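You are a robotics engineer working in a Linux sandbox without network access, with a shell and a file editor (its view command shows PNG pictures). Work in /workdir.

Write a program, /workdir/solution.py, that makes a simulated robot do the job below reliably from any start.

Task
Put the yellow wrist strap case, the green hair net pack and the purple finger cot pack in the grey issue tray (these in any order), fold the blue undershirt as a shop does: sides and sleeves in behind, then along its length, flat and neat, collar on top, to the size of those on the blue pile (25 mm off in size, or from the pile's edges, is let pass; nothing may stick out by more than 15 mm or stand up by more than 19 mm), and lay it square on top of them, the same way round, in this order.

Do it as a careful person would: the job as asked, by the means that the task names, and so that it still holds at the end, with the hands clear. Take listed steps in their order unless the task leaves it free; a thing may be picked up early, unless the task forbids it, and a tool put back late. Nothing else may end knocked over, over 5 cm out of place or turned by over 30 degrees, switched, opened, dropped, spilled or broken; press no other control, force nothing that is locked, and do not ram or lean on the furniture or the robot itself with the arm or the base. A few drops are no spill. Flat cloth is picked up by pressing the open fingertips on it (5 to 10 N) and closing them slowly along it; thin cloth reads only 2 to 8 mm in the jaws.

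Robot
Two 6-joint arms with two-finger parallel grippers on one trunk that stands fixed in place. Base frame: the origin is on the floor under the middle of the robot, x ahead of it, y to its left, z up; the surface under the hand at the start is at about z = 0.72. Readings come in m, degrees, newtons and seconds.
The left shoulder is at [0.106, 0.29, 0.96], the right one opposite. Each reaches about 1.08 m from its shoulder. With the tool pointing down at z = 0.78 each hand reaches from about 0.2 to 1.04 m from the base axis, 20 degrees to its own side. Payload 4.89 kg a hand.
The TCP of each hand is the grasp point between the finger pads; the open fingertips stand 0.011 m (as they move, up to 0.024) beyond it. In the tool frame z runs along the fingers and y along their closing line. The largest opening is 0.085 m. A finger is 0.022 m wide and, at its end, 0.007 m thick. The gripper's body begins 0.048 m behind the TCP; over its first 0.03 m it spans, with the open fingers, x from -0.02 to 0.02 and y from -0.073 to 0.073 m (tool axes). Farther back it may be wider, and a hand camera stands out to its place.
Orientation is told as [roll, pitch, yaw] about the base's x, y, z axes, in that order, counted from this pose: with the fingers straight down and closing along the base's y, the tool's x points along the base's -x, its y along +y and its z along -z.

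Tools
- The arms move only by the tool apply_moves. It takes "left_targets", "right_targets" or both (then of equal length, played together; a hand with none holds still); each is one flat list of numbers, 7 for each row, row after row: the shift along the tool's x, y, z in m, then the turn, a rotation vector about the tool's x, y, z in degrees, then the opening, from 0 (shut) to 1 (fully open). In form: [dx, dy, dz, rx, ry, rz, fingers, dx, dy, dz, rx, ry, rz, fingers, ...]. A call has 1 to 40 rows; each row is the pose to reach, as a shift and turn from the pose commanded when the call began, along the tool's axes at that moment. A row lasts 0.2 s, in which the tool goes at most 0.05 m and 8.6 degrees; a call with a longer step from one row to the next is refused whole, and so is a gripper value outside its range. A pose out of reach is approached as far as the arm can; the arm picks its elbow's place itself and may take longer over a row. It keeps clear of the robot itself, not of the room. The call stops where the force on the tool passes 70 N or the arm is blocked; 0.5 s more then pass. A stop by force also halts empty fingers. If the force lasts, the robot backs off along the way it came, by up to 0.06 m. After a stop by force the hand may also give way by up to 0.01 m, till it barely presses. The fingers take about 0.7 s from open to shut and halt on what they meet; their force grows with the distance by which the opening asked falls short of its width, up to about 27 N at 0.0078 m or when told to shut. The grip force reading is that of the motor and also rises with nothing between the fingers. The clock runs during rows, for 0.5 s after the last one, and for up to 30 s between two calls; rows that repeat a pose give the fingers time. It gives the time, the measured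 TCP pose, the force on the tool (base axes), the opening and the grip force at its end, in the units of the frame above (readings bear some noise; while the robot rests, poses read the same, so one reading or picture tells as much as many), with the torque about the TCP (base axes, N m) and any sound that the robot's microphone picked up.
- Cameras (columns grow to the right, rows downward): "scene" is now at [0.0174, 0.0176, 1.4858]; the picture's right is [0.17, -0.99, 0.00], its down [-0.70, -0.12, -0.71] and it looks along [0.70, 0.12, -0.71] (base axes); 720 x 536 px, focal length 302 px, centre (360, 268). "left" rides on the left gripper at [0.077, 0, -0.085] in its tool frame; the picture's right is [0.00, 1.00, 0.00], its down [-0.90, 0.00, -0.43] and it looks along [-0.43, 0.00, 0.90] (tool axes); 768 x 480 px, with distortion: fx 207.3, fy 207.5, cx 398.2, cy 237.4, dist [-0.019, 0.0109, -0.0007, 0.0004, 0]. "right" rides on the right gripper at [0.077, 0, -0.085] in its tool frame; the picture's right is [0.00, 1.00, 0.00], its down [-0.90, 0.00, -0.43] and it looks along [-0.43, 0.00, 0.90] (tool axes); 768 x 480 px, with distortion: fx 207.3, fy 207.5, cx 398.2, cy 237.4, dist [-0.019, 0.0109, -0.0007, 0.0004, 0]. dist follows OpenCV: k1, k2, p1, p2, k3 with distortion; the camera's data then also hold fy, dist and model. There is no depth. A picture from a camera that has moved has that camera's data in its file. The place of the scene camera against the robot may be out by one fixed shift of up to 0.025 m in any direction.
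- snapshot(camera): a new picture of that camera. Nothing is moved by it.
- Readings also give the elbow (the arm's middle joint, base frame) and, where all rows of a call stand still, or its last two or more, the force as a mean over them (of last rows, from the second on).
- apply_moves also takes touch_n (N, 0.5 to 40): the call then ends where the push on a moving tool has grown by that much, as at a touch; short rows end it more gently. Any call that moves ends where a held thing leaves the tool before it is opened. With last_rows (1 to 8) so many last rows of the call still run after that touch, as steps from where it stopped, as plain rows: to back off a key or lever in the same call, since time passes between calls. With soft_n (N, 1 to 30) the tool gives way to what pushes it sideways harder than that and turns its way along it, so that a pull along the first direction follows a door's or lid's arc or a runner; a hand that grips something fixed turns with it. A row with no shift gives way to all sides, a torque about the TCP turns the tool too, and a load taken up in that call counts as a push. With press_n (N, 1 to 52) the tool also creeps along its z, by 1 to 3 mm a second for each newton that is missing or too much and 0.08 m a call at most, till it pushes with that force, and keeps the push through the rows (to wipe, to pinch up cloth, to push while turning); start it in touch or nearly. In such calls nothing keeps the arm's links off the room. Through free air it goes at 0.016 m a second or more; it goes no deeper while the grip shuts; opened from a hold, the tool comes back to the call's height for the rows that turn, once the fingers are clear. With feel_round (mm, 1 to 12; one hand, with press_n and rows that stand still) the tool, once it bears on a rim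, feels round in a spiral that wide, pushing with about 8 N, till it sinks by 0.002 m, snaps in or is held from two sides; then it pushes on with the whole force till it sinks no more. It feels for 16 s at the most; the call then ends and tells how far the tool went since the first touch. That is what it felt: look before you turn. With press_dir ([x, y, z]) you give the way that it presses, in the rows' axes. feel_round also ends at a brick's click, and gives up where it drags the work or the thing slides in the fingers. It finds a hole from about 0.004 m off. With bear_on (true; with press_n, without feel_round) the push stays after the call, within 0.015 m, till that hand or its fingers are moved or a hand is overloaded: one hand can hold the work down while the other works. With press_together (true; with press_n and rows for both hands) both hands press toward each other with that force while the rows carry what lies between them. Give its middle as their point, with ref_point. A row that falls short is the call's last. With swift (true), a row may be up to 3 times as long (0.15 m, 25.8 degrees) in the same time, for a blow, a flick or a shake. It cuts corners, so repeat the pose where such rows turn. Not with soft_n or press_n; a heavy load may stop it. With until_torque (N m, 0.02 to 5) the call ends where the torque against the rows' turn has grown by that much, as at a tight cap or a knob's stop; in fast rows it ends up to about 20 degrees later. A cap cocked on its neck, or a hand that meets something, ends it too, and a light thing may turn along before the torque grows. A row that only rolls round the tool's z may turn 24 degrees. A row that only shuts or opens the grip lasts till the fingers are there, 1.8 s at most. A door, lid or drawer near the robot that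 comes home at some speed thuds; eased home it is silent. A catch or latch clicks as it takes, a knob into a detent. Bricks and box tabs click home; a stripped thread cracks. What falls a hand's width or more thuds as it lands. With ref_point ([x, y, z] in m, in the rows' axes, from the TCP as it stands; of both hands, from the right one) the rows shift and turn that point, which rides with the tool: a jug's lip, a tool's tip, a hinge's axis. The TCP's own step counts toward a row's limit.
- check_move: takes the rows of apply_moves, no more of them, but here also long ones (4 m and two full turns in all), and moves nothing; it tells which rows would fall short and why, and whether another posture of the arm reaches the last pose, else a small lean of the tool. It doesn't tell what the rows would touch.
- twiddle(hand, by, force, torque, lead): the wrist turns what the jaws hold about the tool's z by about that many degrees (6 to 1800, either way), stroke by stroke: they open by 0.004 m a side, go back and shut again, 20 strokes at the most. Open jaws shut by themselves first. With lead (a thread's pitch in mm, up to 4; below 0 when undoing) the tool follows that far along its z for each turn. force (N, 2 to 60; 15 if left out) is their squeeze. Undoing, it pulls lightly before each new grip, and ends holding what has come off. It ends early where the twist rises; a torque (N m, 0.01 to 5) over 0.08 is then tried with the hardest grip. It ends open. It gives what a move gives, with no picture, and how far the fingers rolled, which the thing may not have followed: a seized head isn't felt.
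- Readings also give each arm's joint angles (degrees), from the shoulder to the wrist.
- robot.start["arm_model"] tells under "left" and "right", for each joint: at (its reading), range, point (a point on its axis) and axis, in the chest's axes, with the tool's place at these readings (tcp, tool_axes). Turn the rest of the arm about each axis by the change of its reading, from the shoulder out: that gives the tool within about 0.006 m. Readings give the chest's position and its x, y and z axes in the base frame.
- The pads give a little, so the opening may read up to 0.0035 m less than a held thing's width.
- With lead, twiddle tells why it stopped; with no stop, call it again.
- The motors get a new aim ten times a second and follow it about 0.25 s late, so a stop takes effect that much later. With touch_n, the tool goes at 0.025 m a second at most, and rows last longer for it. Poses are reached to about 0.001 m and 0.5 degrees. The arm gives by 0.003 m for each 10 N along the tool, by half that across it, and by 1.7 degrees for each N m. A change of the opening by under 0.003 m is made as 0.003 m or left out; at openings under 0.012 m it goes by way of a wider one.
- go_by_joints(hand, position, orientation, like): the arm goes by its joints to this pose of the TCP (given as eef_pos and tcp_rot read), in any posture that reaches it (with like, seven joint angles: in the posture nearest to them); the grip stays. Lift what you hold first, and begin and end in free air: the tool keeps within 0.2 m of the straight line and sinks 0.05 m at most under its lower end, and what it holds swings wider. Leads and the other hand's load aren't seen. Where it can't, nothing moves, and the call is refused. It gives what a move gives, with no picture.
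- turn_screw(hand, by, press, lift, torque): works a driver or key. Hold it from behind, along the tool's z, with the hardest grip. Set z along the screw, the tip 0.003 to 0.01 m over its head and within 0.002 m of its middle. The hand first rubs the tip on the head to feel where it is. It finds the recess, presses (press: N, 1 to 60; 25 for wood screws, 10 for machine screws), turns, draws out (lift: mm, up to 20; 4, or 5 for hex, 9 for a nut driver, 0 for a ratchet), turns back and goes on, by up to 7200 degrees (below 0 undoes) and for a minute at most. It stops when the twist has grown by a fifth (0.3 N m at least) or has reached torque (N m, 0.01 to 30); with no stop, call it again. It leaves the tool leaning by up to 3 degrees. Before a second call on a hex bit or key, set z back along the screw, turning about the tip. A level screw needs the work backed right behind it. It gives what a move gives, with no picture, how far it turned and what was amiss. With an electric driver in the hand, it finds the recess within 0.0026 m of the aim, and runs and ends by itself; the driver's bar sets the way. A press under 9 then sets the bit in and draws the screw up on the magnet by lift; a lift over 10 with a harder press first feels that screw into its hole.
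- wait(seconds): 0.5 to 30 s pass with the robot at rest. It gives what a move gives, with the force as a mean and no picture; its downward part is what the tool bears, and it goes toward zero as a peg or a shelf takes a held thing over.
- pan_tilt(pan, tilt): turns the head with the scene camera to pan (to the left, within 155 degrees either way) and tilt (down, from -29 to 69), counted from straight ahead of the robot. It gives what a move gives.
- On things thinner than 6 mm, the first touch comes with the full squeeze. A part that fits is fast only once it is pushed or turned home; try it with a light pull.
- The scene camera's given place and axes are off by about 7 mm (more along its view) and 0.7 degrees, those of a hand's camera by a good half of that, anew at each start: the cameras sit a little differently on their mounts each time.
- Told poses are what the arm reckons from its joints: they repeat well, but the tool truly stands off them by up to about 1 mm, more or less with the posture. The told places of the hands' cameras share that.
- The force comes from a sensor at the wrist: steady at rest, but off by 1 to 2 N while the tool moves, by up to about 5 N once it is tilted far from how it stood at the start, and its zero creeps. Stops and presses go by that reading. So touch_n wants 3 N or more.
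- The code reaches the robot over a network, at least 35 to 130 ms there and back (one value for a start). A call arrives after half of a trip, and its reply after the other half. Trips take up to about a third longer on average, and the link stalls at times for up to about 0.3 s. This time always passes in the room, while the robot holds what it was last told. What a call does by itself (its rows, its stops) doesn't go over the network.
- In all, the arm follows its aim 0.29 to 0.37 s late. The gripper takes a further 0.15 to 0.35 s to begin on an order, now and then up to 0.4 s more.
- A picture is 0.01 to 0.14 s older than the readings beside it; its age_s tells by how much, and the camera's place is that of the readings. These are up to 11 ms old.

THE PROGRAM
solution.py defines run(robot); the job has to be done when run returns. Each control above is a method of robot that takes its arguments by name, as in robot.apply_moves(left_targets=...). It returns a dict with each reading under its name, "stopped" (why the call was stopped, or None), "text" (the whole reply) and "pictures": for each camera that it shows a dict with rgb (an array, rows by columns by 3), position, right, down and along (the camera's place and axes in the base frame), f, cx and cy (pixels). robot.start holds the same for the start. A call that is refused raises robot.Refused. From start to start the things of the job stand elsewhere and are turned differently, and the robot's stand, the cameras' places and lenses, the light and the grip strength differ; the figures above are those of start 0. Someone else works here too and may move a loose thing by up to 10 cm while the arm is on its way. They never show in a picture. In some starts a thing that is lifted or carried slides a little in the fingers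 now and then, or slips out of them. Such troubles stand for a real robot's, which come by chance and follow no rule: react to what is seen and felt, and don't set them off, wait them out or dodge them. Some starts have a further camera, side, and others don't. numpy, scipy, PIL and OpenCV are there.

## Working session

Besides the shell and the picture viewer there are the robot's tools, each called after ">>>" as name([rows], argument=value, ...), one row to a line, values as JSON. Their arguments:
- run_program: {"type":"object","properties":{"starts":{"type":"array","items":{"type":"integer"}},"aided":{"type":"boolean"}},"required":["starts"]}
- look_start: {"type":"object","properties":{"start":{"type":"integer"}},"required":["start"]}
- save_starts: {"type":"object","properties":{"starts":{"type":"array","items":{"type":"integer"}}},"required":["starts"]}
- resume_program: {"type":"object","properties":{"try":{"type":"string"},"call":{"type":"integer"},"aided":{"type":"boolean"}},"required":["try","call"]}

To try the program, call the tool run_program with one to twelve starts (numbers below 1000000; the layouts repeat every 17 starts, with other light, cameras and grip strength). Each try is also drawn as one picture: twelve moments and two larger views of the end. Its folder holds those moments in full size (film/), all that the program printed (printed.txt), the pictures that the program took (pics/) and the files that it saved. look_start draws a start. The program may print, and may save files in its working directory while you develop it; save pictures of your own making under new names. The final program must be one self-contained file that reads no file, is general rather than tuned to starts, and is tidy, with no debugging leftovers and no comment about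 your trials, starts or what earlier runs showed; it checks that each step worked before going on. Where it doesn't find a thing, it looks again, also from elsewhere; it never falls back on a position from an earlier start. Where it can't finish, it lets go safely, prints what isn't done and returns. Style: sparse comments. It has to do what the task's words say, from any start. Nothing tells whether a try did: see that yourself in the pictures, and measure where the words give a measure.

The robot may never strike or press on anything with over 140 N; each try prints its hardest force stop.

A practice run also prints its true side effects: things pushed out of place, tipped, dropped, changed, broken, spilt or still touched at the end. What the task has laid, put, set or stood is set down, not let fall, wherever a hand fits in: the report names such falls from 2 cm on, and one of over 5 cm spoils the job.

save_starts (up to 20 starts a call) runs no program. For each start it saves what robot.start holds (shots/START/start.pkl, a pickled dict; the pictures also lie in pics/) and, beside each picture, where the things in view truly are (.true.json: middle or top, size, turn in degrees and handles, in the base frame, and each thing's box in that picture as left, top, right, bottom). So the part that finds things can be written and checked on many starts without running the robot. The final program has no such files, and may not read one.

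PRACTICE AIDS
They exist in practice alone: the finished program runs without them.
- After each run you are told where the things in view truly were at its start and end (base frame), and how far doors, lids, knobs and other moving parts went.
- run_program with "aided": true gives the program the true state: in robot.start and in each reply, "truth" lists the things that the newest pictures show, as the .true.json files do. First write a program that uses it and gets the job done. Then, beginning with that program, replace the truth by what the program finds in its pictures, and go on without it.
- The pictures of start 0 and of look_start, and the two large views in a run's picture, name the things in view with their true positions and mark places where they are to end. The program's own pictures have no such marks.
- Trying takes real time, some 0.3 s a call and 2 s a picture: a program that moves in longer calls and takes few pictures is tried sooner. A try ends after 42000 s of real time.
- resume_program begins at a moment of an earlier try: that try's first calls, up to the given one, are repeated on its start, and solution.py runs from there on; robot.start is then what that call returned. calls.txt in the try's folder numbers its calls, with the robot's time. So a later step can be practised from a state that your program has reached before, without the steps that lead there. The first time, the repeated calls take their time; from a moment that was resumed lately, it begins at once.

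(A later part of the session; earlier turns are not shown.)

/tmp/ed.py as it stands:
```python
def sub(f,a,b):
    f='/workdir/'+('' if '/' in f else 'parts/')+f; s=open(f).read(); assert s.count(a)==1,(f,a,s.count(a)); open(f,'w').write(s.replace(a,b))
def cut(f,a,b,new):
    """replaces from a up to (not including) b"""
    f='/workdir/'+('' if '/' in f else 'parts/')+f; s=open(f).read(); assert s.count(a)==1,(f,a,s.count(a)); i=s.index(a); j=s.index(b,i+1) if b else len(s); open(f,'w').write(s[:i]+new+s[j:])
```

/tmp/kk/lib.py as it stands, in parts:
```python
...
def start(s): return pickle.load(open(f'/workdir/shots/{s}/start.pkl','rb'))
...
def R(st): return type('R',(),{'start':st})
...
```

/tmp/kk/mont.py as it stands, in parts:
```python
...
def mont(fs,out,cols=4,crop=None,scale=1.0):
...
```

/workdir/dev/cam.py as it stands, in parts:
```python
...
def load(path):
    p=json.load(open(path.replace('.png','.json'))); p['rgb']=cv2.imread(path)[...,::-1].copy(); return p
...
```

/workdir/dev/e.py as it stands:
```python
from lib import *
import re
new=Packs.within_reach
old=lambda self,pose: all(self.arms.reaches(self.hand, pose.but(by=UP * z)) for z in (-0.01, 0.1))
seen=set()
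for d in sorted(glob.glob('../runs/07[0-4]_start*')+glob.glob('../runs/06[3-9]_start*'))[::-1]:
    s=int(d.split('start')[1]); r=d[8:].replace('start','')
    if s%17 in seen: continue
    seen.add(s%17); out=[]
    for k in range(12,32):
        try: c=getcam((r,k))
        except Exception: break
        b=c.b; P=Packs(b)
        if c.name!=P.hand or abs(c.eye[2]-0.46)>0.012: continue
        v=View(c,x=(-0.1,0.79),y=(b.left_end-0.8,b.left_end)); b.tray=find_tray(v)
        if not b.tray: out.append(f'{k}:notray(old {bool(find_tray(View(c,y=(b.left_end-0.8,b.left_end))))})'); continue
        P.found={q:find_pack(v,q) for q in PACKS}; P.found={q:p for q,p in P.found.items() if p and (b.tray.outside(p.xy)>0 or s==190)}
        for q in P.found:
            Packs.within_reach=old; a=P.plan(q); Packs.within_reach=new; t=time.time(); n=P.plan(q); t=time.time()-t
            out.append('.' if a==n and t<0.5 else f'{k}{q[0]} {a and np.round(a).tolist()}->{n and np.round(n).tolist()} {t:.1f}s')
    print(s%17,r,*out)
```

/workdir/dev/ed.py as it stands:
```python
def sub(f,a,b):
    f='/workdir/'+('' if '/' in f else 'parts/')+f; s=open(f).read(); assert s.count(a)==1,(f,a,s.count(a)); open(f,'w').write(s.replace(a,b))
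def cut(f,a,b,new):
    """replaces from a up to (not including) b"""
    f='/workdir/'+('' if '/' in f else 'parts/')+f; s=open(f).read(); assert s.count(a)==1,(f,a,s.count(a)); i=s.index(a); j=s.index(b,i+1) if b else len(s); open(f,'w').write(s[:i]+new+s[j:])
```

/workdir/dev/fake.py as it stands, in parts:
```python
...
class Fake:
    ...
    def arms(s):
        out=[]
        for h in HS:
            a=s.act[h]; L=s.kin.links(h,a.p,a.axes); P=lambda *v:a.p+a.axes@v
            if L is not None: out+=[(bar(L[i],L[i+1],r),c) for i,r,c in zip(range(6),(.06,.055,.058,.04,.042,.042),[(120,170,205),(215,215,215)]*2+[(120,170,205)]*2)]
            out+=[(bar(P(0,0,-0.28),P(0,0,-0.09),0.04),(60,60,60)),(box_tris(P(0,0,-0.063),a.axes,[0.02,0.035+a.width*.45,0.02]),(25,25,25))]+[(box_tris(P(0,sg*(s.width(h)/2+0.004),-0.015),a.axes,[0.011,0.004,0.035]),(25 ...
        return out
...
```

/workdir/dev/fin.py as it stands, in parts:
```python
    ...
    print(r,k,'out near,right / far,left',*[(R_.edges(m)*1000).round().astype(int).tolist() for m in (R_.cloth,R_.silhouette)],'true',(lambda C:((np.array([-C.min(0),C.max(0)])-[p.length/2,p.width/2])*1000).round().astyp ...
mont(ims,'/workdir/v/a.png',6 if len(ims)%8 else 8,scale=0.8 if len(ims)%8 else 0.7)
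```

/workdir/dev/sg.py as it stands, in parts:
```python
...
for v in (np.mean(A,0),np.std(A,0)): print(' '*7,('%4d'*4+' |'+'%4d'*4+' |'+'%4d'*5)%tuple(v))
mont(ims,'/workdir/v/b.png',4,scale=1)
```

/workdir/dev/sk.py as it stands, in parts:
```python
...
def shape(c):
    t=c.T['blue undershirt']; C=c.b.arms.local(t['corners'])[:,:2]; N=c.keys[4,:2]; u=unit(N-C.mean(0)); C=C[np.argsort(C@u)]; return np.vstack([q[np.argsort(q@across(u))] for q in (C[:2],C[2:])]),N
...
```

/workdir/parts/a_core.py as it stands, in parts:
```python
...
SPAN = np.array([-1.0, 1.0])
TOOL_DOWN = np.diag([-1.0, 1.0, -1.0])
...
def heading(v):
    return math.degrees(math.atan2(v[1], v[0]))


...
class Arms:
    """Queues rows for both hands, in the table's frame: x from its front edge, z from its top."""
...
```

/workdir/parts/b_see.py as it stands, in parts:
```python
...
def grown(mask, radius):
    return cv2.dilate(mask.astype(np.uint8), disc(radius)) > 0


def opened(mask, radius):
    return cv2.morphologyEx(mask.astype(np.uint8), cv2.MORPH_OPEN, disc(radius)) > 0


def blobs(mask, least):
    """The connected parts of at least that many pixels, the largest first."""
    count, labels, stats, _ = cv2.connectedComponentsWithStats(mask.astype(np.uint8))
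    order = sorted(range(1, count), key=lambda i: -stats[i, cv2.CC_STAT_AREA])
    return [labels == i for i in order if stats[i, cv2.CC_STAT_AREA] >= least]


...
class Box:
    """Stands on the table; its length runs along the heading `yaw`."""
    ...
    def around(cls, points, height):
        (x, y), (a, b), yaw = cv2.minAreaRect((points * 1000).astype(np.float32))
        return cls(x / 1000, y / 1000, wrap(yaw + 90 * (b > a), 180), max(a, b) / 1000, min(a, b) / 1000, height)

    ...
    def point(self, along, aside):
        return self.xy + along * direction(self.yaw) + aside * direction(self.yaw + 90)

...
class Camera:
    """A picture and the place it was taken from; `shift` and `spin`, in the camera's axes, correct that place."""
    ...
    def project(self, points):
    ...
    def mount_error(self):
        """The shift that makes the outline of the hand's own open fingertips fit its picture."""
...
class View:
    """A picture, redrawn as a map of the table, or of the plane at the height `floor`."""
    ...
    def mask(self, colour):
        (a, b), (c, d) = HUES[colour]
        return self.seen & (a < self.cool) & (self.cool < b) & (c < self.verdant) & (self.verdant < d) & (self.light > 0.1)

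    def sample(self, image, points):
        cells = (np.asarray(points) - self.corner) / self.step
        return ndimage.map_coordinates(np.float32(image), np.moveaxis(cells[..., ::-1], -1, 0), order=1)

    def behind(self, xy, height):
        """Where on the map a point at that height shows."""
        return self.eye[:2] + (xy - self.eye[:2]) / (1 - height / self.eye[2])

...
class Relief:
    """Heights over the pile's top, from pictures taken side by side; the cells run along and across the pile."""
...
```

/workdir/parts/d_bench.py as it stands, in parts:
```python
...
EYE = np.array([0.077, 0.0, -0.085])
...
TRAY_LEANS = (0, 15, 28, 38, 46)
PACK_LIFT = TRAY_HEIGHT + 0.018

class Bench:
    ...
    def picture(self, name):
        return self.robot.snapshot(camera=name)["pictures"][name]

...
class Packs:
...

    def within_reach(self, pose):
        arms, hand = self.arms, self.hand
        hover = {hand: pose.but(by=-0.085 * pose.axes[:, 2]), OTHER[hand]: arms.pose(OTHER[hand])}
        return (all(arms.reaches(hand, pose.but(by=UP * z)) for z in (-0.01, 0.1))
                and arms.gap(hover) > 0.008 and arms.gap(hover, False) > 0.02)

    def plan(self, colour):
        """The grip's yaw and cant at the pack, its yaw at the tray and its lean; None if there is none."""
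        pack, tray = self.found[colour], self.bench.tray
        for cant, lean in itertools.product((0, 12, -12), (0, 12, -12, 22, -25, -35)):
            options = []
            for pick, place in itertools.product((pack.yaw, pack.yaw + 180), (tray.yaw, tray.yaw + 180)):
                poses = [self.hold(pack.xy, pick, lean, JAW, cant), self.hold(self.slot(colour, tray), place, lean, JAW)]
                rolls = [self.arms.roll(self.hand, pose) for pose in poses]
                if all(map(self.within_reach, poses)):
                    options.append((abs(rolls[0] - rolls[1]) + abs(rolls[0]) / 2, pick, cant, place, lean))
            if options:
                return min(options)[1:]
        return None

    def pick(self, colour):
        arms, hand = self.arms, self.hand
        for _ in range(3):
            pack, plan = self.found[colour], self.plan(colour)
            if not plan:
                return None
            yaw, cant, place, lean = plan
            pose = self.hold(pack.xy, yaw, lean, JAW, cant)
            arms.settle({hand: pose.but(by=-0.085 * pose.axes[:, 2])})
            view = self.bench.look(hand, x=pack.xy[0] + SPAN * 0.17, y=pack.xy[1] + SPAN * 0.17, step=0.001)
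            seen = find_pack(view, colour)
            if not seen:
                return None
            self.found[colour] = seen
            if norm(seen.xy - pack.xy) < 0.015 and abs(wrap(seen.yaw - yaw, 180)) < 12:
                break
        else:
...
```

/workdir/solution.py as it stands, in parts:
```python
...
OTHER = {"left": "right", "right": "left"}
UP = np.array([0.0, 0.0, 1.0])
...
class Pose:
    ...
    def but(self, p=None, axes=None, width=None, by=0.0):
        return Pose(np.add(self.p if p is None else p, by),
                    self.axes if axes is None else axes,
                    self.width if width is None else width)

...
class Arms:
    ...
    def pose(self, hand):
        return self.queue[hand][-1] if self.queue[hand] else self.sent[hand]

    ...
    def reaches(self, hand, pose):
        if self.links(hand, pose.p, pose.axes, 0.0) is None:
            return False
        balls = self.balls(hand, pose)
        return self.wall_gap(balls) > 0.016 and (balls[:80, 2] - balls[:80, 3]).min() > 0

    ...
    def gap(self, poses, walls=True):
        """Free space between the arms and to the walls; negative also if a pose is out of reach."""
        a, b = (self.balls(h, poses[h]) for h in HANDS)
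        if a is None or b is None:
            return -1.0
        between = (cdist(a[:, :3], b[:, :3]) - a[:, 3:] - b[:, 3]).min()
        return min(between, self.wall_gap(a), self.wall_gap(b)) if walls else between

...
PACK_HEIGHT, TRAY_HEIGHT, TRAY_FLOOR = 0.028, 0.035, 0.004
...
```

```bash
cd /workdir/dev; python - <<'E'
from ed import *
sub('d_bench.py','''        hover = {hand: pose.but(by=-0.085 * pose.axes[:, 2]), OTHER[hand]: arms.pose(OTHER[hand])}
        return (all(arms.reaches(hand, pose.but(by=UP * z)) for z in (-0.01, 0.1))
                and arms.gap(hover) > 0.008 and arms.gap(hover, False) > 0.02)
''','''        hover = {hand: pose.but(by=-back * pose.axes[:, 2]), OTHER[hand]: arms.pose(OTHER[hand])}
        return all(arms.reaches(hand, pose.but(by=UP * z)) for z in (-0.01, 0.1)) and arms.gap(hover) > 0.015
''')
sub('d_bench.py','def within_reach(self, pose):','def within_reach(self, pose, back=0.0):')
sub('d_bench.py','if all(map(self.within_reach, poses)):','if self.within_reach(poses[0], HOVER) and self.within_reach(poses[1]):')
sub('d_bench.py','pose.but(by=-0.085 * pose.axes[:, 2])})','pose.but(by=-HOVER * pose.axes[:, 2])})')
sub('d_bench.py','PACK_LIFT = TRAY_HEIGHT + 0.018','HOVER, PACK_LIFT = 0.085, TRAY_HEIGHT + 0.018')
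E
sed -i 's/old=lambda self,pose:/old=lambda self,pose,back=0:/' e.py; timeout 270 python e.py | sort -n | grep -- '->'; cd ..; cat parts/?_*.py > solution.py; python -m py_compile solution.py; rm -rf parts_bak_075; cp -r parts parts_bak_075
```

```text
3 074_190 . . . . 21g [141.0, 0.0, 150.0, -35.0]->[141.0, -12.0, 150.0, -35.0] 0.0s .
```

>>> run_program(starts=[200,201])

```text
start 200: the program ran to its end; ended at 90 s after 72 calls; force stops 0; side effects: none; picture: runs/075_start200/film.png
truly, at the start (base frame, m): yellow wrist strap case middle [0.739, -0.262, 0.733], turned -128.0 degrees; tray top [0.813, -0.438, 0.724], turned -100.0 degrees; green hair net pack middle [0.679, -0.187, 0.735], turned -146.0 degrees; purple finger cot pack middle [0.574, -0.171, 0.735], turned -135.0 degrees; blue undershirt middle [0.475, -0.542, 0.759], its own corners (two of the hem, then the upper outer ends) [[0.486, -0.41, 0.722], [0.482, -0.492, 0.722], [0.405, -0.546, 0.721], [0.572, -0.434, 0.721]], the middle of its top edge [0.496, -0.661, 0.722], 14% lying open
truly, at the end (base frame, m): yellow wrist strap case middle [0.769, -0.427, 0.737], turned 170.0 degrees; tray top [0.813, -0.439, 0.724], turned -100.0 degrees; green hair net pack middle [0.863, -0.423, 0.739], turned 170.0 degrees; purple finger cot pack middle [0.853, -0.48, 0.739], turned 170.0 degrees; blue undershirt middle [0.475, -0.542, 0.759], its own corners (two of the hem, then the upper outer ends) [[0.486, -0.41, 0.722], [0.482, -0.492, 0.722], [0.405, -0.546, 0.721], [0.572, -0.434, 0.721]], the middle of its top edge [0.496, -0.661, 0.722], 14% lying open; folded blue undershirt middle [0.151, -0.953, 0.769], turned -137.0 degrees; folded blue undershirt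 middle [0.162, -0.967, 0.749], turned -136.0 degrees; folded blue undershirt middle [0.159, -0.961, 0.729], turned -139.0 degrees
Not done: the undershirt folded and laid on the pile (the left hand does not reach far enough to spread it out).

start 201: the program ran to its end; ended at 110 s after 83 calls; force stops 0; side effects: none; picture: runs/075_start201/film.png
truly, at the start (base frame, m): yellow wrist strap case middle [0.68, -0.305, 0.733], turned -93.0 degrees; tray top [0.899, -0.427, 0.724], turned -134.0 degrees; green hair net pack middle [0.821, -0.199, 0.735], turned -113.0 degrees; purple finger cot pack middle [0.699, -0.178, 0.735], turned -17.0 degrees; blue undershirt middle [0.524, -0.62, 0.759], its own corners (two of the hem, then the upper outer ends) [[0.436, -0.52, 0.722], [0.493, -0.581, 0.722], [0.479, -0.673, 0.721], [0.514, -0.475, 0.721]], the middle of its top edge [0.624, -0.688, 0.722], 14% lying open
truly, at the end (base frame, m): yellow wrist strap case middle [0.866, -0.387, 0.737], turned -44.0 degrees; tray top [0.899, -0.427, 0.724], turned -134.0 degrees; green hair net pack middle [0.949, -0.44, 0.739], turned -45.0 degrees; purple finger cot pack middle [0.911, -0.483, 0.739], turned -45.0 degrees; blue undershirt middle [0.524, -0.62, 0.759], its own corners (two of the hem, then the upper outer ends) [[0.436, -0.52, 0.722], [0.493, -0.581, 0.722], [0.479, -0.673, 0.721], [0.514, -0.475, 0.721]], the middle of its top edge [0.624, -0.688, 0.722], 14% lying open; folded blue undershirt middle [0.207, -1.001, 0.769], turned -131.0 degrees; folded blue undershirt middle [0.222, -1.008, 0.749], turned -130.0 degrees; folded blue undershirt middle [0.22, -1.002, 0.729], turned -133.0 degrees
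Not done: the undershirt folded and laid on the pile (the left hand does not reach far enough to spread it out).
```

>>> run_program(starts=[202,203,204,205,206,207,208,209,210,211,212,213])

```text
start 202: the program ran to its end; ended at 370 s after 186 calls; force stops 0; side effects: none; picture: runs/076_start202/film.png
truly, at the start (base frame, m): yellow wrist strap case middle [0.69, 0.404, 0.733], turned -72.0 degrees; tray top [0.873, 0.376, 0.724], turned -58.0 degrees; green hair net pack middle [0.598, 0.462, 0.735], turned -67.0 degrees; purple finger cot pack middle [0.52, 0.413, 0.735], turned -98.0 degrees; blue undershirt middle [0.755, -0.012, 0.759], its own corners (two of the hem, then the upper outer ends) [[0.623, -0.008, 0.722], [0.705, -0.008, 0.722], [0.764, -0.081, 0.721], [0.642, 0.079, 0.721]], the middle of its top edge [0.873, 0.017, 0.722], 14% lying open
truly, at the end (base frame, m): yellow wrist strap case middle [0.836, 0.363, 0.737], turned -150.0 degrees; tray top [0.877, 0.383, 0.724], turned -59.0 degrees; green hair net pack middle [0.908, 0.425, 0.739], turned -150.0 degrees; purple finger cot pack middle [0.934, 0.375, 0.739], turned -153.0 degrees; blue undershirt middle [0.731, -0.384, 0.791], its own corners (two of the hem, then the upper outer ends) [[0.858, -0.31, 0.786], [0.882, -0.391, 0.791], [0.746, -0.326, 0.789], [0.761, -0.429, 0.792]], the middle of its top edge [0.887, -0.336, 0.79], 27% lying open; folded blue undershirt middle [0.747, -0.378, 0.769], turned -77.0 degrees; folded blue undershirt middle [0.757, -0.377, 0.749], turned -75.0 degrees; folded blue undershirt middle [0.75, -0.371, 0.729], turned -78.0 degrees

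start 203: the program ran to its end; ended at 374 s after 191 calls; force stops 0; side effects: none; picture: runs/076_start203/film.png
truly, at the start (base frame, m): yellow wrist strap case middle [0.709, 0.5, 0.733], turned -106.0 degrees; tray top [0.838, 0.361, 0.724], turned -88.0 degrees; green hair net pack middle [0.561, 0.348, 0.735], turned -64.0 degrees; purple finger cot pack middle [0.597, 0.506, 0.735], turned -28.0 degrees; blue undershirt middle [0.753, 0.071, 0.759], its own corners (two of the hem, then the upper outer ends) [[0.625, 0.107, 0.722], [0.705, 0.087, 0.722], [0.744, 0.002, 0.721], [0.666, 0.187, 0.721]], the middle of its top edge [0.874, 0.069, 0.722], 14% lying open
truly, at the end (base frame, m): yellow wrist strap case middle [0.796, 0.369, 0.737], turned -177.0 degrees; tray top [0.841, 0.367, 0.724], turned -88.0 degrees; green hair net pack middle [0.88, 0.394, 0.739], turned 5.0 degrees; purple finger cot pack middle [0.885, 0.331, 0.739], turned 0.0 degrees; blue undershirt middle [0.798, -0.343, 0.79], its own corners (two of the hem, then the upper outer ends) [[0.935, -0.343, 0.785], [0.922, -0.437, 0.788], [0.835, -0.318, 0.784], [0.813, -0.402, 0.789]], the middle of its top edge [0.97, -0.375, 0.78], 28% lying open; folded blue undershirt middle [0.811, -0.352, 0.769], turned -105.0 degrees; folded blue undershirt middle [0.825, -0.357, 0.749], turned -103.0 degrees; folded blue undershirt middle [0.82, -0.348, 0.729], turned -106.0 degrees; grey issue tray middle [0.841, 0.367, 0.737], turned -88.0 degrees

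start 204: the program ran to its end; ended at 805 s after 373 calls; force stops 0; side effects: none; picture: runs/076_start204/film.png
truly, at the start (base frame, m): yellow wrist strap case middle [0.855, 0.353, 0.733], turned -100.0 degrees; tray top [1.048, 0.251, 0.724], turned -70.0 degrees; green hair net pack middle [0.752, 0.376, 0.735], turned -115.0 degrees; purple finger cot pack middle [0.655, 0.399, 0.735], turned -97.0 degrees; blue undershirt middle [0.743, -0.088, 0.759], its own corners (two of the hem, then the upper outer ends) [[0.633, -0.015, 0.722], [0.703, -0.058, 0.722], [0.714, -0.151, 0.721], [0.696, 0.049, 0.721]], the middle of its top edge [0.858, -0.127, 0.722], 14% lying open
truly, at the end (base frame, m): yellow wrist strap case middle [1.004, 0.248, 0.737], turned -159.0 degrees; tray top [1.048, 0.256, 0.724], turned -69.0 degrees; green hair net pack middle [1.084, 0.298, 0.739], turned -159.0 degrees; purple finger cot pack middle [1.104, 0.246, 0.739], turned -159.0 degrees; blue undershirt middle [0.87, -0.498, 0.79], its own corners (two of the hem, then the upper outer ends) [[1.023, -0.497, 0.796], [0.965, -0.595, 0.793], [0.912, -0.455, 0.788], [0.877, -0.539, 0.804]], the middle of its top edge [1.037, -0.524, 0.782], 28% lying open; folded blue undershirt middle [0.878, -0.499, 0.769], turned -107.0 degrees; folded blue undershirt middle [0.891, -0.501, 0.749], turned -106.0 degrees; folded blue undershirt middle [0.876, -0.49, 0.729], turned -109.0 degrees
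Starting the shirt over: the folded shirt is not of the pile's size.
Starting the shirt over: the right hand cannot get at the corner at [0.2  0.26].
Starting the shirt over: the collar does not lie free.

start 205: the program ran to its end; ended at 734 s after 335 calls; force stops 0; side effects: none; picture: runs/076_start205/film.png
truly, at the start (base frame, m): yellow wrist strap case middle [0.779, 0.34, 0.733], turned -68.0 degrees; tray top [0.953, 0.36, 0.724], turned -101.0 degrees; green hair net pack middle [0.679, 0.245, 0.735], turned -82.0 degrees; purple finger cot pack middle [0.588, 0.374, 0.735], turned 77.0 degrees; blue undershirt middle [0.792, -0.047, 0.759], its own corners (two of the hem, then the upper outer ends) [[0.682, 0.027, 0.722], [0.752, -0.017, 0.722], [0.762, -0.11, 0.721], [0.746, 0.091, 0.721]], the middle of its top edge [0.907, -0.086, 0.722], 14% lying open
truly, at the end (base frame, m): yellow wrist strap case middle [0.904, 0.375, 0.737], turned -10.0 degrees; tray top [0.953, 0.362, 0.724], turned -101.0 degrees; green hair net pack middle [1.003, 0.379, 0.739], turned -10.0 degrees; purple finger cot pack middle [0.994, 0.321, 0.739], turned -11.0 degrees; blue undershirt middle [0.848, -0.529, 0.79], its own corners (two of the hem, then the upper outer ends) [[1.0, -0.511, 0.785], [0.961, -0.624, 0.792], [0.872, -0.465, 0.789], [0.857, -0.577, 0.793]], the middle of its top edge [1.017, -0.526, 0.784], 27% lying open; folded blue undershirt middle [0.86, -0.527, 0.769], turned -95.0 degrees; folded blue undershirt middle [0.868, -0.527, 0.749], turned -90.0 degrees; folded blue undershirt middle [0.862, -0.527, 0.729], turned -93.0 degrees
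Starting the shirt over: the folded shirt hangs over the pile's edge.

start 206: the program ran to its end; ended at 1384 s after 549 calls; force stops 0; side effects: none; picture: runs/076_start206/film.png
truly, at the start (base frame, m): yellow wrist strap case middle [0.82, 0.256, 0.733], turned -126.0 degrees; tray top [0.928, 0.451, 0.724], turned -88.0 degrees; green hair net pack middle [0.721, 0.366, 0.735], turned -79.0 degrees; purple finger cot pack middle [0.646, 0.31, 0.735], turned -74.0 degrees; blue undershirt middle [0.804, -0.088, 0.759], its own corners (two of the hem, then the upper outer ends) [[0.696, -0.01, 0.722], [0.765, -0.056, 0.722], [0.772, -0.15, 0.721], [0.761, 0.051, 0.721]], the middle of its top edge [0.917, -0.131, 0.722], 14% lying open
truly, at the end (base frame, m): yellow wrist strap case middle [0.891, 0.459, 0.737], turned 180.0 degrees; tray top [0.931, 0.454, 0.724], turned -88.0 degrees; green hair net pack middle [0.978, 0.479, 0.739], turned 1.0 degrees; purple finger cot pack middle [0.98, 0.419, 0.739], turned -2.0 degrees; blue undershirt middle [0.795, -0.402, 0.79], its own corners (two of the hem, then the upper outer ends) [[0.941, -0.375, 0.784], [0.944, -0.492, 0.781], [0.831, -0.356, 0.789], [0.777, -0.409, 0.788]], the middle of its top edge [0.98, -0.417, 0.781], 29% lying open; folded blue undershirt middle [0.829, -0.403, 0.769], turned -102.0 degrees; folded blue undershirt middle [0.843, -0.41, 0.749], turned -101.0 degrees; folded blue undershirt middle [0.839, -0.405, 0.729], turned -104.0 degrees
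Starting the shirt over: the cloth is not in the jaws.
Starting the shirt over: the folded shirt hangs over the pile's edge.
Starting the shirt over: the right hand cannot get at the corner at [0.24 0.28].
Starting the shirt over: the hem does not come to lie free.
Starting the shirt over: the hands do not hold the shirt by its ends.
Starting the shirt over: the collar does not lie free.
Starting the shirt over: the hands do not reach far enough to handle the shirt.
Starting the shirt over: the collar does not lie free.

start 207: the program ran to its end; ended at 434 s after 213 calls; force stops 0; side effects: none; picture: runs/076_start207/film.png
truly, at the start (base frame, m): yellow wrist strap case middle [0.798, 0.237, 0.733], turned -63.0 degrees; tray top [0.996, 0.285, 0.724], turned -124.0 degrees; green hair net pack middle [0.646, 0.394, 0.735], turned -94.0 degrees; purple finger cot pack middle [0.603, 0.244, 0.735], turned -105.0 degrees; blue undershirt middle [0.73, -0.16, 0.759], its own corners (two of the hem, then the upper outer ends) [[0.608, -0.109, 0.722], [0.685, -0.138, 0.722], [0.713, -0.227, 0.721], [0.658, -0.034, 0.721]], the middle of its top edge [0.85, -0.176, 0.722], 14% lying open
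truly, at the end (base frame, m): yellow wrist strap case middle [0.987, 0.314, 0.737], turned -28.0 degrees; tray top [1.025, 0.29, 0.724], turned -118.0 degrees; green hair net pack middle [1.077, 0.288, 0.739], turned 149.0 degrees; purple finger cot pack middle [1.049, 0.236, 0.739], turned 149.0 degrees; blue undershirt middle [0.836, -0.551, 0.79], its own corners (two of the hem, then the upper outer ends) [[0.992, -0.508, 0.791], [0.936, -0.632, 0.79], [0.888, -0.488, 0.79], [0.835, -0.583, 0.788]], the middle of its top edge [1.015, -0.536, 0.78], 28% lying open; folded blue undershirt middle [0.852, -0.554, 0.769], turned -88.0 degrees; folded blue undershirt middle [0.868, -0.55, 0.749], turned -87.0 degrees; folded blue undershirt middle [0.861, -0.55, 0.729], turned -90.0 degrees

start 208: the program ran to its end; ended at 1001 s after 436 calls; force stops 0; side effects: none; picture: runs/076_start208/film.png
truly, at the start (base frame, m): yellow wrist strap case middle [0.678, 0.432, 0.733], turned -84.0 degrees; tray top [0.888, 0.401, 0.724], turned -123.0 degrees; green hair net pack middle [0.568, 0.374, 0.735], turned -91.0 degrees; purple finger cot pack middle [0.488, 0.367, 0.735], turned 80.0 degrees; blue undershirt middle [0.69, -0.026, 0.759], its own corners (two of the hem, then the upper outer ends) [[0.561, 0.005, 0.722], [0.642, -0.012, 0.722], [0.684, -0.096, 0.721], [0.598, 0.086, 0.721]], the middle of its top edge [0.811, -0.023, 0.722], 14% lying open
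truly, at the end (base frame, m): yellow wrist strap case middle [0.848, 0.436, 0.737], turned -30.0 degrees; tray top [0.894, 0.405, 0.724], turned -123.0 degrees; green hair net pack middle [0.941, 0.404, 0.739], turned -31.0 degrees; purple finger cot pack middle [0.912, 0.35, 0.739], turned 144.0 degrees; blue undershirt middle [0.758, -0.486, 0.79], its own corners (two of the hem, then the upper outer ends) [[0.922, -0.446, 0.782], [0.869, -0.596, 0.791], [0.771, -0.474, 0.784], [0.753, -0.489, 0.79]], the middle of its top edge [0.933, -0.494, 0.781], 29% lying open; folded blue undershirt middle [0.783, -0.489, 0.769], turned -98.0 degrees; folded blue undershirt middle [0.792, -0.49, 0.749], turned -93.0 degrees; folded blue undershirt middle [0.786, -0.489, 0.729], turned -95.0 degrees
Starting the shirt over: the folded shirt hangs over the pile's edge.
Starting the shirt over: the right hand cannot get at the corner at [0.26 0.28].
Starting the shirt over: the hands do not hold the shirt by its ends.
Starting the shirt over: the collar does not lie free.
Starting the shirt over: the collar does not lie free.

start 209: the program ran to its end; ended at 399 s after 195 calls; force stops 0; side effects: none; picture: runs/076_start209/film.png
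truly, at the start (base frame, m): yellow wrist strap case middle [0.743, 0.415, 0.733], turned -63.0 degrees; tray top [0.896, 0.268, 0.724], turned -85.0 degrees; green hair net pack middle [0.649, 0.282, 0.735], turned -124.0 degrees; purple finger cot pack middle [0.504, 0.321, 0.735], turned -98.0 degrees; blue undershirt middle [0.655, 0.014, 0.759], its own corners (two of the hem, then the upper outer ends) [[0.535, 0.071, 0.722], [0.611, 0.038, 0.722], [0.635, -0.052, 0.721], [0.588, 0.143, 0.721]], the middle of its top edge [0.774, -0.007, 0.722], 14% lying open
truly, at the end (base frame, m): yellow wrist strap case middle [0.848, 0.271, 0.737], turned 9.0 degrees; tray top [0.896, 0.272, 0.724], turned -85.0 degrees; green hair net pack middle [0.93, 0.306, 0.739], turned -172.0 degrees; purple finger cot pack middle [0.946, 0.24, 0.739], turned -178.0 degrees; blue undershirt middle [0.73, -0.386, 0.791], its own corners (two of the hem, then the upper outer ends) [[0.892, -0.379, 0.788], [0.818, -0.485, 0.785], [0.792, -0.339, 0.79], [0.757, -0.457, 0.802]], the middle of its top edge [0.905, -0.401, 0.78], 27% lying open; folded blue undershirt middle [0.757, -0.389, 0.769], turned -98.0 degrees; folded blue undershirt middle [0.771, -0.397, 0.749], turned -96.0 degrees; folded blue undershirt middle [0.765, -0.391, 0.729], turned -99.0 degrees

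start 210: the program ran to its end; ended at 409 s after 208 calls; force stops 0; side effects: none; picture: runs/076_start210/film.png
truly, at the start (base frame, m): yellow wrist strap case middle [0.672, 0.305, 0.733], turned -88.0 degrees; tray top [0.913, 0.414, 0.724], turned -63.0 degrees; green hair net pack middle [0.532, 0.321, 0.735], turned -115.0 degrees; purple finger cot pack middle [0.511, 0.431, 0.735], turned 132.0 degrees; blue undershirt middle [0.717, -0.009, 0.759], its own corners (two of the hem, then the upper outer ends) [[0.615, 0.075, 0.722], [0.68, 0.025, 0.722], [0.681, -0.069, 0.721], [0.684, 0.132, 0.721]], the middle of its top edge [0.827, -0.06, 0.722], 14% lying open
truly, at the end (base frame, m): yellow wrist strap case middle [0.878, 0.399, 0.737], turned -154.0 degrees; tray top [0.916, 0.416, 0.724], turned -64.0 degrees; green hair net pack middle [0.944, 0.459, 0.739], turned -152.0 degrees; purple finger cot pack middle [0.972, 0.405, 0.739], turned -154.0 degrees; blue undershirt middle [0.805, -0.422, 0.791], its own corners (two of the hem, then the upper outer ends) [[0.936, -0.377, 0.793], [0.936, -0.493, 0.786], [0.833, -0.373, 0.793], [0.826, -0.444, 0.798]], the middle of its top edge [0.987, -0.401, 0.781], 28% lying open; folded blue undershirt middle [0.827, -0.408, 0.769], turned -89.0 degrees; folded blue undershirt middle [0.843, -0.406, 0.749], turned -88.0 degrees; folded blue undershirt middle [0.839, -0.405, 0.729], turned -91.0 degrees

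start 211: the program ran to its end; ended at 399 s after 199 calls; force stops 0; side effects: none; picture: runs/076_start211/film.png
truly, at the start (base frame, m): yellow wrist strap case middle [0.718, 0.284, 0.733], turned -87.0 degrees; tray top [0.879, 0.271, 0.724], turned -91.0 degrees; green hair net pack middle [0.648, 0.294, 0.735], turned -87.0 degrees; purple finger cot pack middle [0.656, 0.42, 0.735], turned -103.0 degrees; blue undershirt middle [0.732, -0.147, 0.759], its own corners (two of the hem, then the upper outer ends) [[0.628, -0.066, 0.722], [0.695, -0.114, 0.722], [0.698, -0.208, 0.721], [0.696, -0.007, 0.721]], the middle of its top edge [0.844, -0.195, 0.722], 14% lying open
truly, at the end (base frame, m): yellow wrist strap case middle [0.834, 0.284, 0.737], turned 2.0 degrees; tray top [0.881, 0.278, 0.724], turned -91.0 degrees; green hair net pack middle [0.926, 0.304, 0.739], turned -1.0 degrees; purple finger cot pack middle [0.929, 0.238, 0.739], turned 174.0 degrees; blue undershirt middle [0.727, -0.468, 0.791], its own corners (two of the hem, then the upper outer ends) [[0.868, -0.371, 0.789], [0.837, -0.55, 0.795], [0.753, -0.421, 0.793], [0.764, -0.51, 0.8]], the middle of its top edge [0.893, -0.441, 0.78], 27% lying open; folded blue undershirt middle [0.751, -0.468, 0.769], turned -91.0 degrees; folded blue undershirt middle [0.767, -0.466, 0.749], turned -89.0 degrees; folded blue undershirt middle [0.763, -0.464, 0.729], turned -92.0 degrees; grey issue tray middle [0.881, 0.278, 0.737], turned -91.0 degrees

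start 212: the program ran to its end; ended at 392 s after 208 calls; force stops 0; side effects: none; picture: runs/076_start212/film.png
truly, at the start (base frame, m): yellow wrist strap case middle [0.714, 0.339, 0.733], turned -96.0 degrees; tray top [0.895, 0.359, 0.724], turned -63.0 degrees; green hair net pack middle [0.543, 0.3, 0.735], turned -89.0 degrees; purple finger cot pack middle [0.606, 0.347, 0.735], turned -81.0 degrees; blue undershirt middle [0.774, -0.074, 0.759], its own corners (two of the hem, then the upper outer ends) [[0.648, -0.032, 0.722], [0.727, -0.055, 0.722], [0.762, -0.143, 0.721], [0.693, 0.046, 0.721]], the middle of its top edge [0.895, -0.082, 0.722], 14% lying open; grey issue tray middle [0.895, 0.359, 0.737], turned -63.0 degrees
truly, at the end (base frame, m): yellow wrist strap case middle [0.847, 0.345, 0.737], turned -149.0 degrees; tray top [0.892, 0.362, 0.724], turned -63.0 degrees; green hair net pack middle [0.918, 0.408, 0.739], turned -151.0 degrees; purple finger cot pack middle [0.95, 0.353, 0.739], turned -155.0 degrees; blue undershirt middle [0.798, -0.481, 0.79], its own corners (two of the hem, then the upper outer ends) [[0.961, -0.435, 0.793], [0.878, -0.59, 0.793], [0.83, -0.449, 0.784], [0.814, -0.523, 0.79]], the middle of its top edge [0.964, -0.524, 0.78], 28% lying open; folded blue undershirt middle [0.808, -0.481, 0.769], turned -107.0 degrees; folded blue undershirt middle [0.822, -0.484, 0.749], turned -106.0 degrees; folded blue undershirt middle [0.815, -0.474, 0.729], turned -108.0 degrees

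start 213: the program ran to its end; ended at 366 s after 187 calls; force stops 0; side effects: none; picture: runs/076_start213/film.png
truly, at the start (base frame, m): yellow wrist strap case middle [0.703, 0.246, 0.733], turned -116.0 degrees; tray top [0.9, 0.335, 0.724], turned -62.0 degrees; green hair net pack middle [0.685, 0.383, 0.735], turned 86.0 degrees; purple finger cot pack middle [0.594, 0.346, 0.735], turned -98.0 degrees; blue undershirt middle [0.772, -0.112, 0.759], its own corners (two of the hem, then the upper outer ends) [[0.667, -0.03, 0.722], [0.734, -0.079, 0.722], [0.738, -0.172, 0.721], [0.734, 0.029, 0.721]], the middle of its top edge [0.883, -0.159, 0.722], 14% lying open
truly, at the end (base frame, m): yellow wrist strap case middle [0.861, 0.32, 0.737], turned -152.0 degrees; tray top [0.902, 0.337, 0.724], turned -62.0 degrees; green hair net pack middle [0.933, 0.382, 0.739], turned 28.0 degrees; purple finger cot pack middle [0.96, 0.331, 0.739], turned -152.0 degrees; blue undershirt middle [0.802, -0.478, 0.79], its own corners (two of the hem, then the upper outer ends) [[0.966, -0.406, 0.789], [0.937, -0.563, 0.785], [0.833, -0.452, 0.784], [0.812, -0.527, 0.805]], the middle of its top edge [0.972, -0.496, 0.78], 28% lying open; folded blue undershirt middle [0.809, -0.47, 0.769], turned -105.0 degrees; folded blue undershirt middle [0.824, -0.475, 0.749], turned -104.0 degrees; folded blue undershirt middle [0.818, -0.465, 0.729], turned -107.0 degrees; grey issue tray middle [0.902, 0.337, 0.737], turned -62.0 degrees
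```

```bash
cd /workdir; cp solution.py solution_076.py; D=runs/076_start202; ls $D; ls $D/pics | tail -8; ls $D/film | tail -4; cat $D/pics/$(ls $D/pics | grep json | tail -1) | tr -d ' \n' | cut -c1-600; echo; tail -32 $D/calls.txt | cut -c1-110; cat dev/lib.py | head -30 | cut -c1-260
```

```text
calls.txt
film
film.png
pics
printed.txt
solution.py
211_right.json
211_right.png
213_right.json
213_right.png
215_left.json
215_left.png
221_left.json
221_left.png
08_202s.png
09_258s.png
10_309s.png
11_370s.png
{"position":[0.7629,0.3773,1.0194],"right":[-0.0089,1.0,0.001],"down":[0.8149,0.0067,0.5795],"along":[0.5795,0.0061,-0.8149],"f":207.3,"cx":398.2,"cy":237.4,"fy":207.5,"dist":[-0.019,0.0109,-0.0007,0.0004,0],"model":"radial","age_s":0.034}

155 310.6 s snapshot
156 311.7 s apply_moves
157 311.9 s snapshot
158 317.4 s apply_moves
159 317.5 s snapshot
160 318.9 s apply_moves
161 319.0 s snapshot
162 320.1 s apply_moves
163 320.3 s snapshot
164 331.2 s apply_moves
165 339.1 s apply_moves
166 339.2 s snapshot
167 340.4 s apply_moves
168 340.5 s snapshot
169 341.8 s apply_moves
170 341.9 s snapshot
171 349.5 s apply_moves
172 349.6 s snapshot
173 351.0 s apply_moves
174 351.1 s snapshot
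175 352.3 s apply_moves
176 352.4 s snapshot
177 355.4 s apply_moves
178 355.5 s snapshot
179 357.0 s apply_moves
180 358.9 s apply_moves
181 360.2 s apply_moves
182 364.4 s apply_moves
183 365.8 s apply_moves
184 366.0 s snapshot
185 368.4 s apply_moves
186 369.5 s apply_moves
import glob,pickle,json,time,sys
from mont import mont
exec(''.join(open(f).read() for f in sorted(glob.glob('/workdir/parts/?_*.py'))))
def start(s): return pickle.load(open(f'/workdir/shots/{s}/start.pkl','rb'))
def truth(s): return {t['name']:t for c in ('left','right','scene') for t in json.load(open(f'/workdir/shots/{s}/pics/000_{c}.true.json'))['things']}
def R(st): return type('R',(),{'start':st})
def show(v,polys=(),label='',mask=None,scale=1,pts=()):
    im=(v.rgb*190).clip(0,255).astype(np.uint8)[...,::-1].copy(); im[~v.seen]=im[~v.seen]//2+np.uint8([0,0,50])
    if mask is not None: im[mask&grown(~mask,1)]=(0,255,255)
    im=cv2.resize(im,None,fx=scale,fy=scale,interpolation=cv2.INTER_AREA if scale<1 else cv2.INTER_CUBIC); c=lambda p:((((np.array(p)-v.corner)/v.step+0.5)*scale-0.5)*8).astype(np.int32)
    for p in polys: cv2.polylines(im,[c(p)],True,(0,0,255),1,cv2.LINE_AA,3)
    for p in pts: cv2.circle(im,tuple(c(p[:2]).tolist()),24,(0,200,0),-1,cv2.LINE_AA,3)
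    im=im.transpose(1,0,2)[::-1,::-1].copy()
    for i,l in enumerate(str(label).split('\n')): cv2.putText(im,l,(4,16+16*i),0,0.5,(0,255,255),1)
    return im
exec(open('/workdir/parts/dbg.py').read())
def rundir(r): return sorted(glob.glob(f'/workdir/runs/{r}*'))[-1] if '_' not in str(r) else '/workdir/runs/'+r.replace('_','_start')
def snaps(r): return sorted(glob.glob(rundir(r)+'/v???.pkl'))
def getcam(f):
    if isinstance(f,tuple): f=f'{rundir(f[0])}/v{f[1]:03d}.pkl'
    d=pickle.load(open(f,'rb')); b=restore(Bench.__new__(Bench),R(d['reading']),d); p=dict(d['pic'],rgb=cv2.imread(f[:-3]+'png')[...,::-1])
    c=Camera(b.arms,d['name'],p,*b.mount.get(d['name'],())); c.b=b; c.d=d; c.T={t['name']:t for t in d['truth'] or []}; c.tag=f.split('/')[-2].replace('start','')+' '+f[-7:-4]
    t=c.T.get('blue undershirt'); c.keys=b.arms.local(t['own_corners']+[t['neck']]) if t else []; return c
```

```bash
cd /workdir/dev; cat > ver.py <<'E'
"""end state of unaided runs against the pile's true final place"""
from lib import *
import os
TOP={202:(.747,-.378,-77),203:(.811,-.352,-105),204:(.878,-.499,-107),205:(.86,-.527,-95),206:(.829,-.403,-102),207:(.852,-.554,-88),208:(.783,-.489,-98),209:(.757,-.389,-98),210:(.827,-.408,-89),211:(.751,-.468,-91),212:(.808,-.481,-107),213:(.809,-.47,-105)}
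def cam(f,shift=np.zeros(3)):
    p=json.load(open(f)); p['rgb']=cv2.imread(f[:-4]+'png')[...,::-1]; r,d,al=[np.array(p[k]) for k in ('right','down','along')]
    A=Rotation.from_matrix(np.array([-0.903*d-0.43*al,r,-0.43*d+0.903*al]).T).as_matrix(); st=dict(S0)
    st.update(right_eef_pos=p['position']-A@EYE,right_tcp_rot=Rotation.from_matrix(A@TOOL_DOWN).as_euler('xyz',degrees=True))
    return Camera(Arms(R(st)),'right',p,shift)
S0=start(0); ims=[]
for s,(x,y,t) in TOP.items():
    F=sorted(glob.glob(f'../runs/076_start{s}/pics/*_right.json'),key=lambda f:int(os.path.basename(f).split('_')[0])); Z=[json.load(open(f))['position'][2] for f in F]
    T=[f for f,z in zip(F,Z) if abs(z-1.118)<0.006][-3:]; sh=np.median([cam(f).mount_error() for f in (F[0],F[-1],T[0])],axis=0)
    c=cam(F[-1] if F[-1] not in T else T[1],sh); p=Box(x,y,t+90,0.34,0.271,0.058); p.xy=p.point(-0.007,0)
    cells=np.moveaxis(np.mgrid[-0.23:0.23:0.00125,-0.19:0.19:0.00125],0,-1); xy=p.point(cells[...,:1],cells[...,1:])
    a=np.uint8(cv2.remap(np.float32(c.picture['rgb']),c.project(np.insert(xy,2,0.068,axis=2)),None,2).clip(0,255))[::-1,::-1,::-1].copy()
    v=View(c,*(p.xy[:,None]+0.4*SPAN)); m=blobs(opened(v.sample(v.mask('blue'),v.behind(xy,0.068))>0.5,3),1000)[0]
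    out=(np.percentile(cells[m],(0.1,99.9),axis=0)*SPAN[:,None]-[0.17,0.1355])*1000
    for g,col in ((0,(0,0,255)),(0.025,(0,160,0))): cv2.rectangle(a,*[tuple(int(q/0.00125) for q in (0.19+k*(0.1355+g),0.23+k*(0.17+g))) for k in (-1,1)],col,1)
    cs=[cam(f,sh) for f in T]; e=[np.array(k.picture['position'][:2]) for k in cs]; q=Box(0,0,heading(e[0]-e[2]),0.34,0.271,0.058); q.xy=(e[0]+e[2]+2*e[1])/4
    L=Relief(cs,q); H=np.percentile(L.height[~grown(~L.cloth,4)],[50,100])*1000; b=Box.around(L.cells[L.cloth],0)
    im=cv2.applyColorMap(np.uint8((L.height/0.05).clip(0,1)*255),cv2.COLORMAP_JET); im[~L.cloth]=0; cv2.putText(a,str(s),(4,16),0,0.55,(0,0,255),2); ims+=[a,im[::-1,::-1].copy()]
    print(s,'beyond true top shirt near,right/far,left',out.round().astype(int).tolist(),'top face %.0f x %.0f turned %.0f'%(b.length*1000,b.width*1000,b.yaw),'height median/max',H.round())
mont(ims,'/workdir/v/a.png',8,scale=0.75)
E
python ver.py; python - <<'E'
import cv2,numpy as np
ims=[]
for s in range(202,214):
    a=cv2.imread(f'/workdir/runs/076_start{s}/film/'+sorted(__import__('os').listdir(f'/workdir/runs/076_start{s}/film'))[-1]); h,w=a.shape[:2]; a=cv2.resize(a[int(h*.3):int(h*.9),int(w*.1):int(w*.95)],(600,318),interpolation=cv2.INTER_CUBIC); cv2.putText(a,str(s),(4,20),0,0.7,(0,0,255),2); ims.append(a)
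cv2.imwrite('/workdir/v/b.png',np.vstack([np.hstack(ims[i:i+3]) for i in range(0,12,3)]))
E
```

```text
202 beyond true top shirt near,right/far,left [[-5, 11], [4, 5]] top face 341 x 275 turned 1 height median/max [24. 32.]
203 beyond true top shirt near,right/far,left [[-3, 2], [10, 20]] top face 344 x 286 turned -0 height median/max [22. 34.]
204 beyond true top shirt near,right/far,left [[8, 13], [6, 11]] top face 336 x 292 turned 2 height median/max [22. 32.]
205 beyond true top shirt near,right/far,left [[10, 17], [-3, -1]] top face 336 x 287 turned -1 height median/max [22. 30.]
206 beyond true top shirt near,right/far,left [[12, 13], [0, -1]] top face 358 x 282 turned 1 height median/max [24. 34.]
207 beyond true top shirt near,right/far,left [[6, 14], [0, 7]] top face 355 x 292 turned -3 height median/max [22. 32.]
208 beyond true top shirt near,right/far,left [[5, 17], [-4, 8]] top face 336 x 290 turned -1 height median/max [24. 30.]
209 beyond true top shirt near,right/far,left [[5, 7], [-1, 3]] top face 340 x 277 turned -2 height median/max [22. 32.]
210 beyond true top shirt near,right/far,left [[10, 14], [-4, -6]] top face 346 x 280 turned 0 height median/max [22. 30.]
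211 beyond true top shirt near,right/far,left [[3, 12], [-13, 7]] top face 335 x 293 turned -1 height median/max [24. 32.]
212 beyond true top shirt near,right/far,left [[0, 13], [8, 6]] top face 343 x 281 turned 0 height median/max [22. 34.]
213 beyond true top shirt near,right/far,left [[1, 22], [6, -3]] top face 345 x 293 turned 0 height median/max [22. 32.]
```

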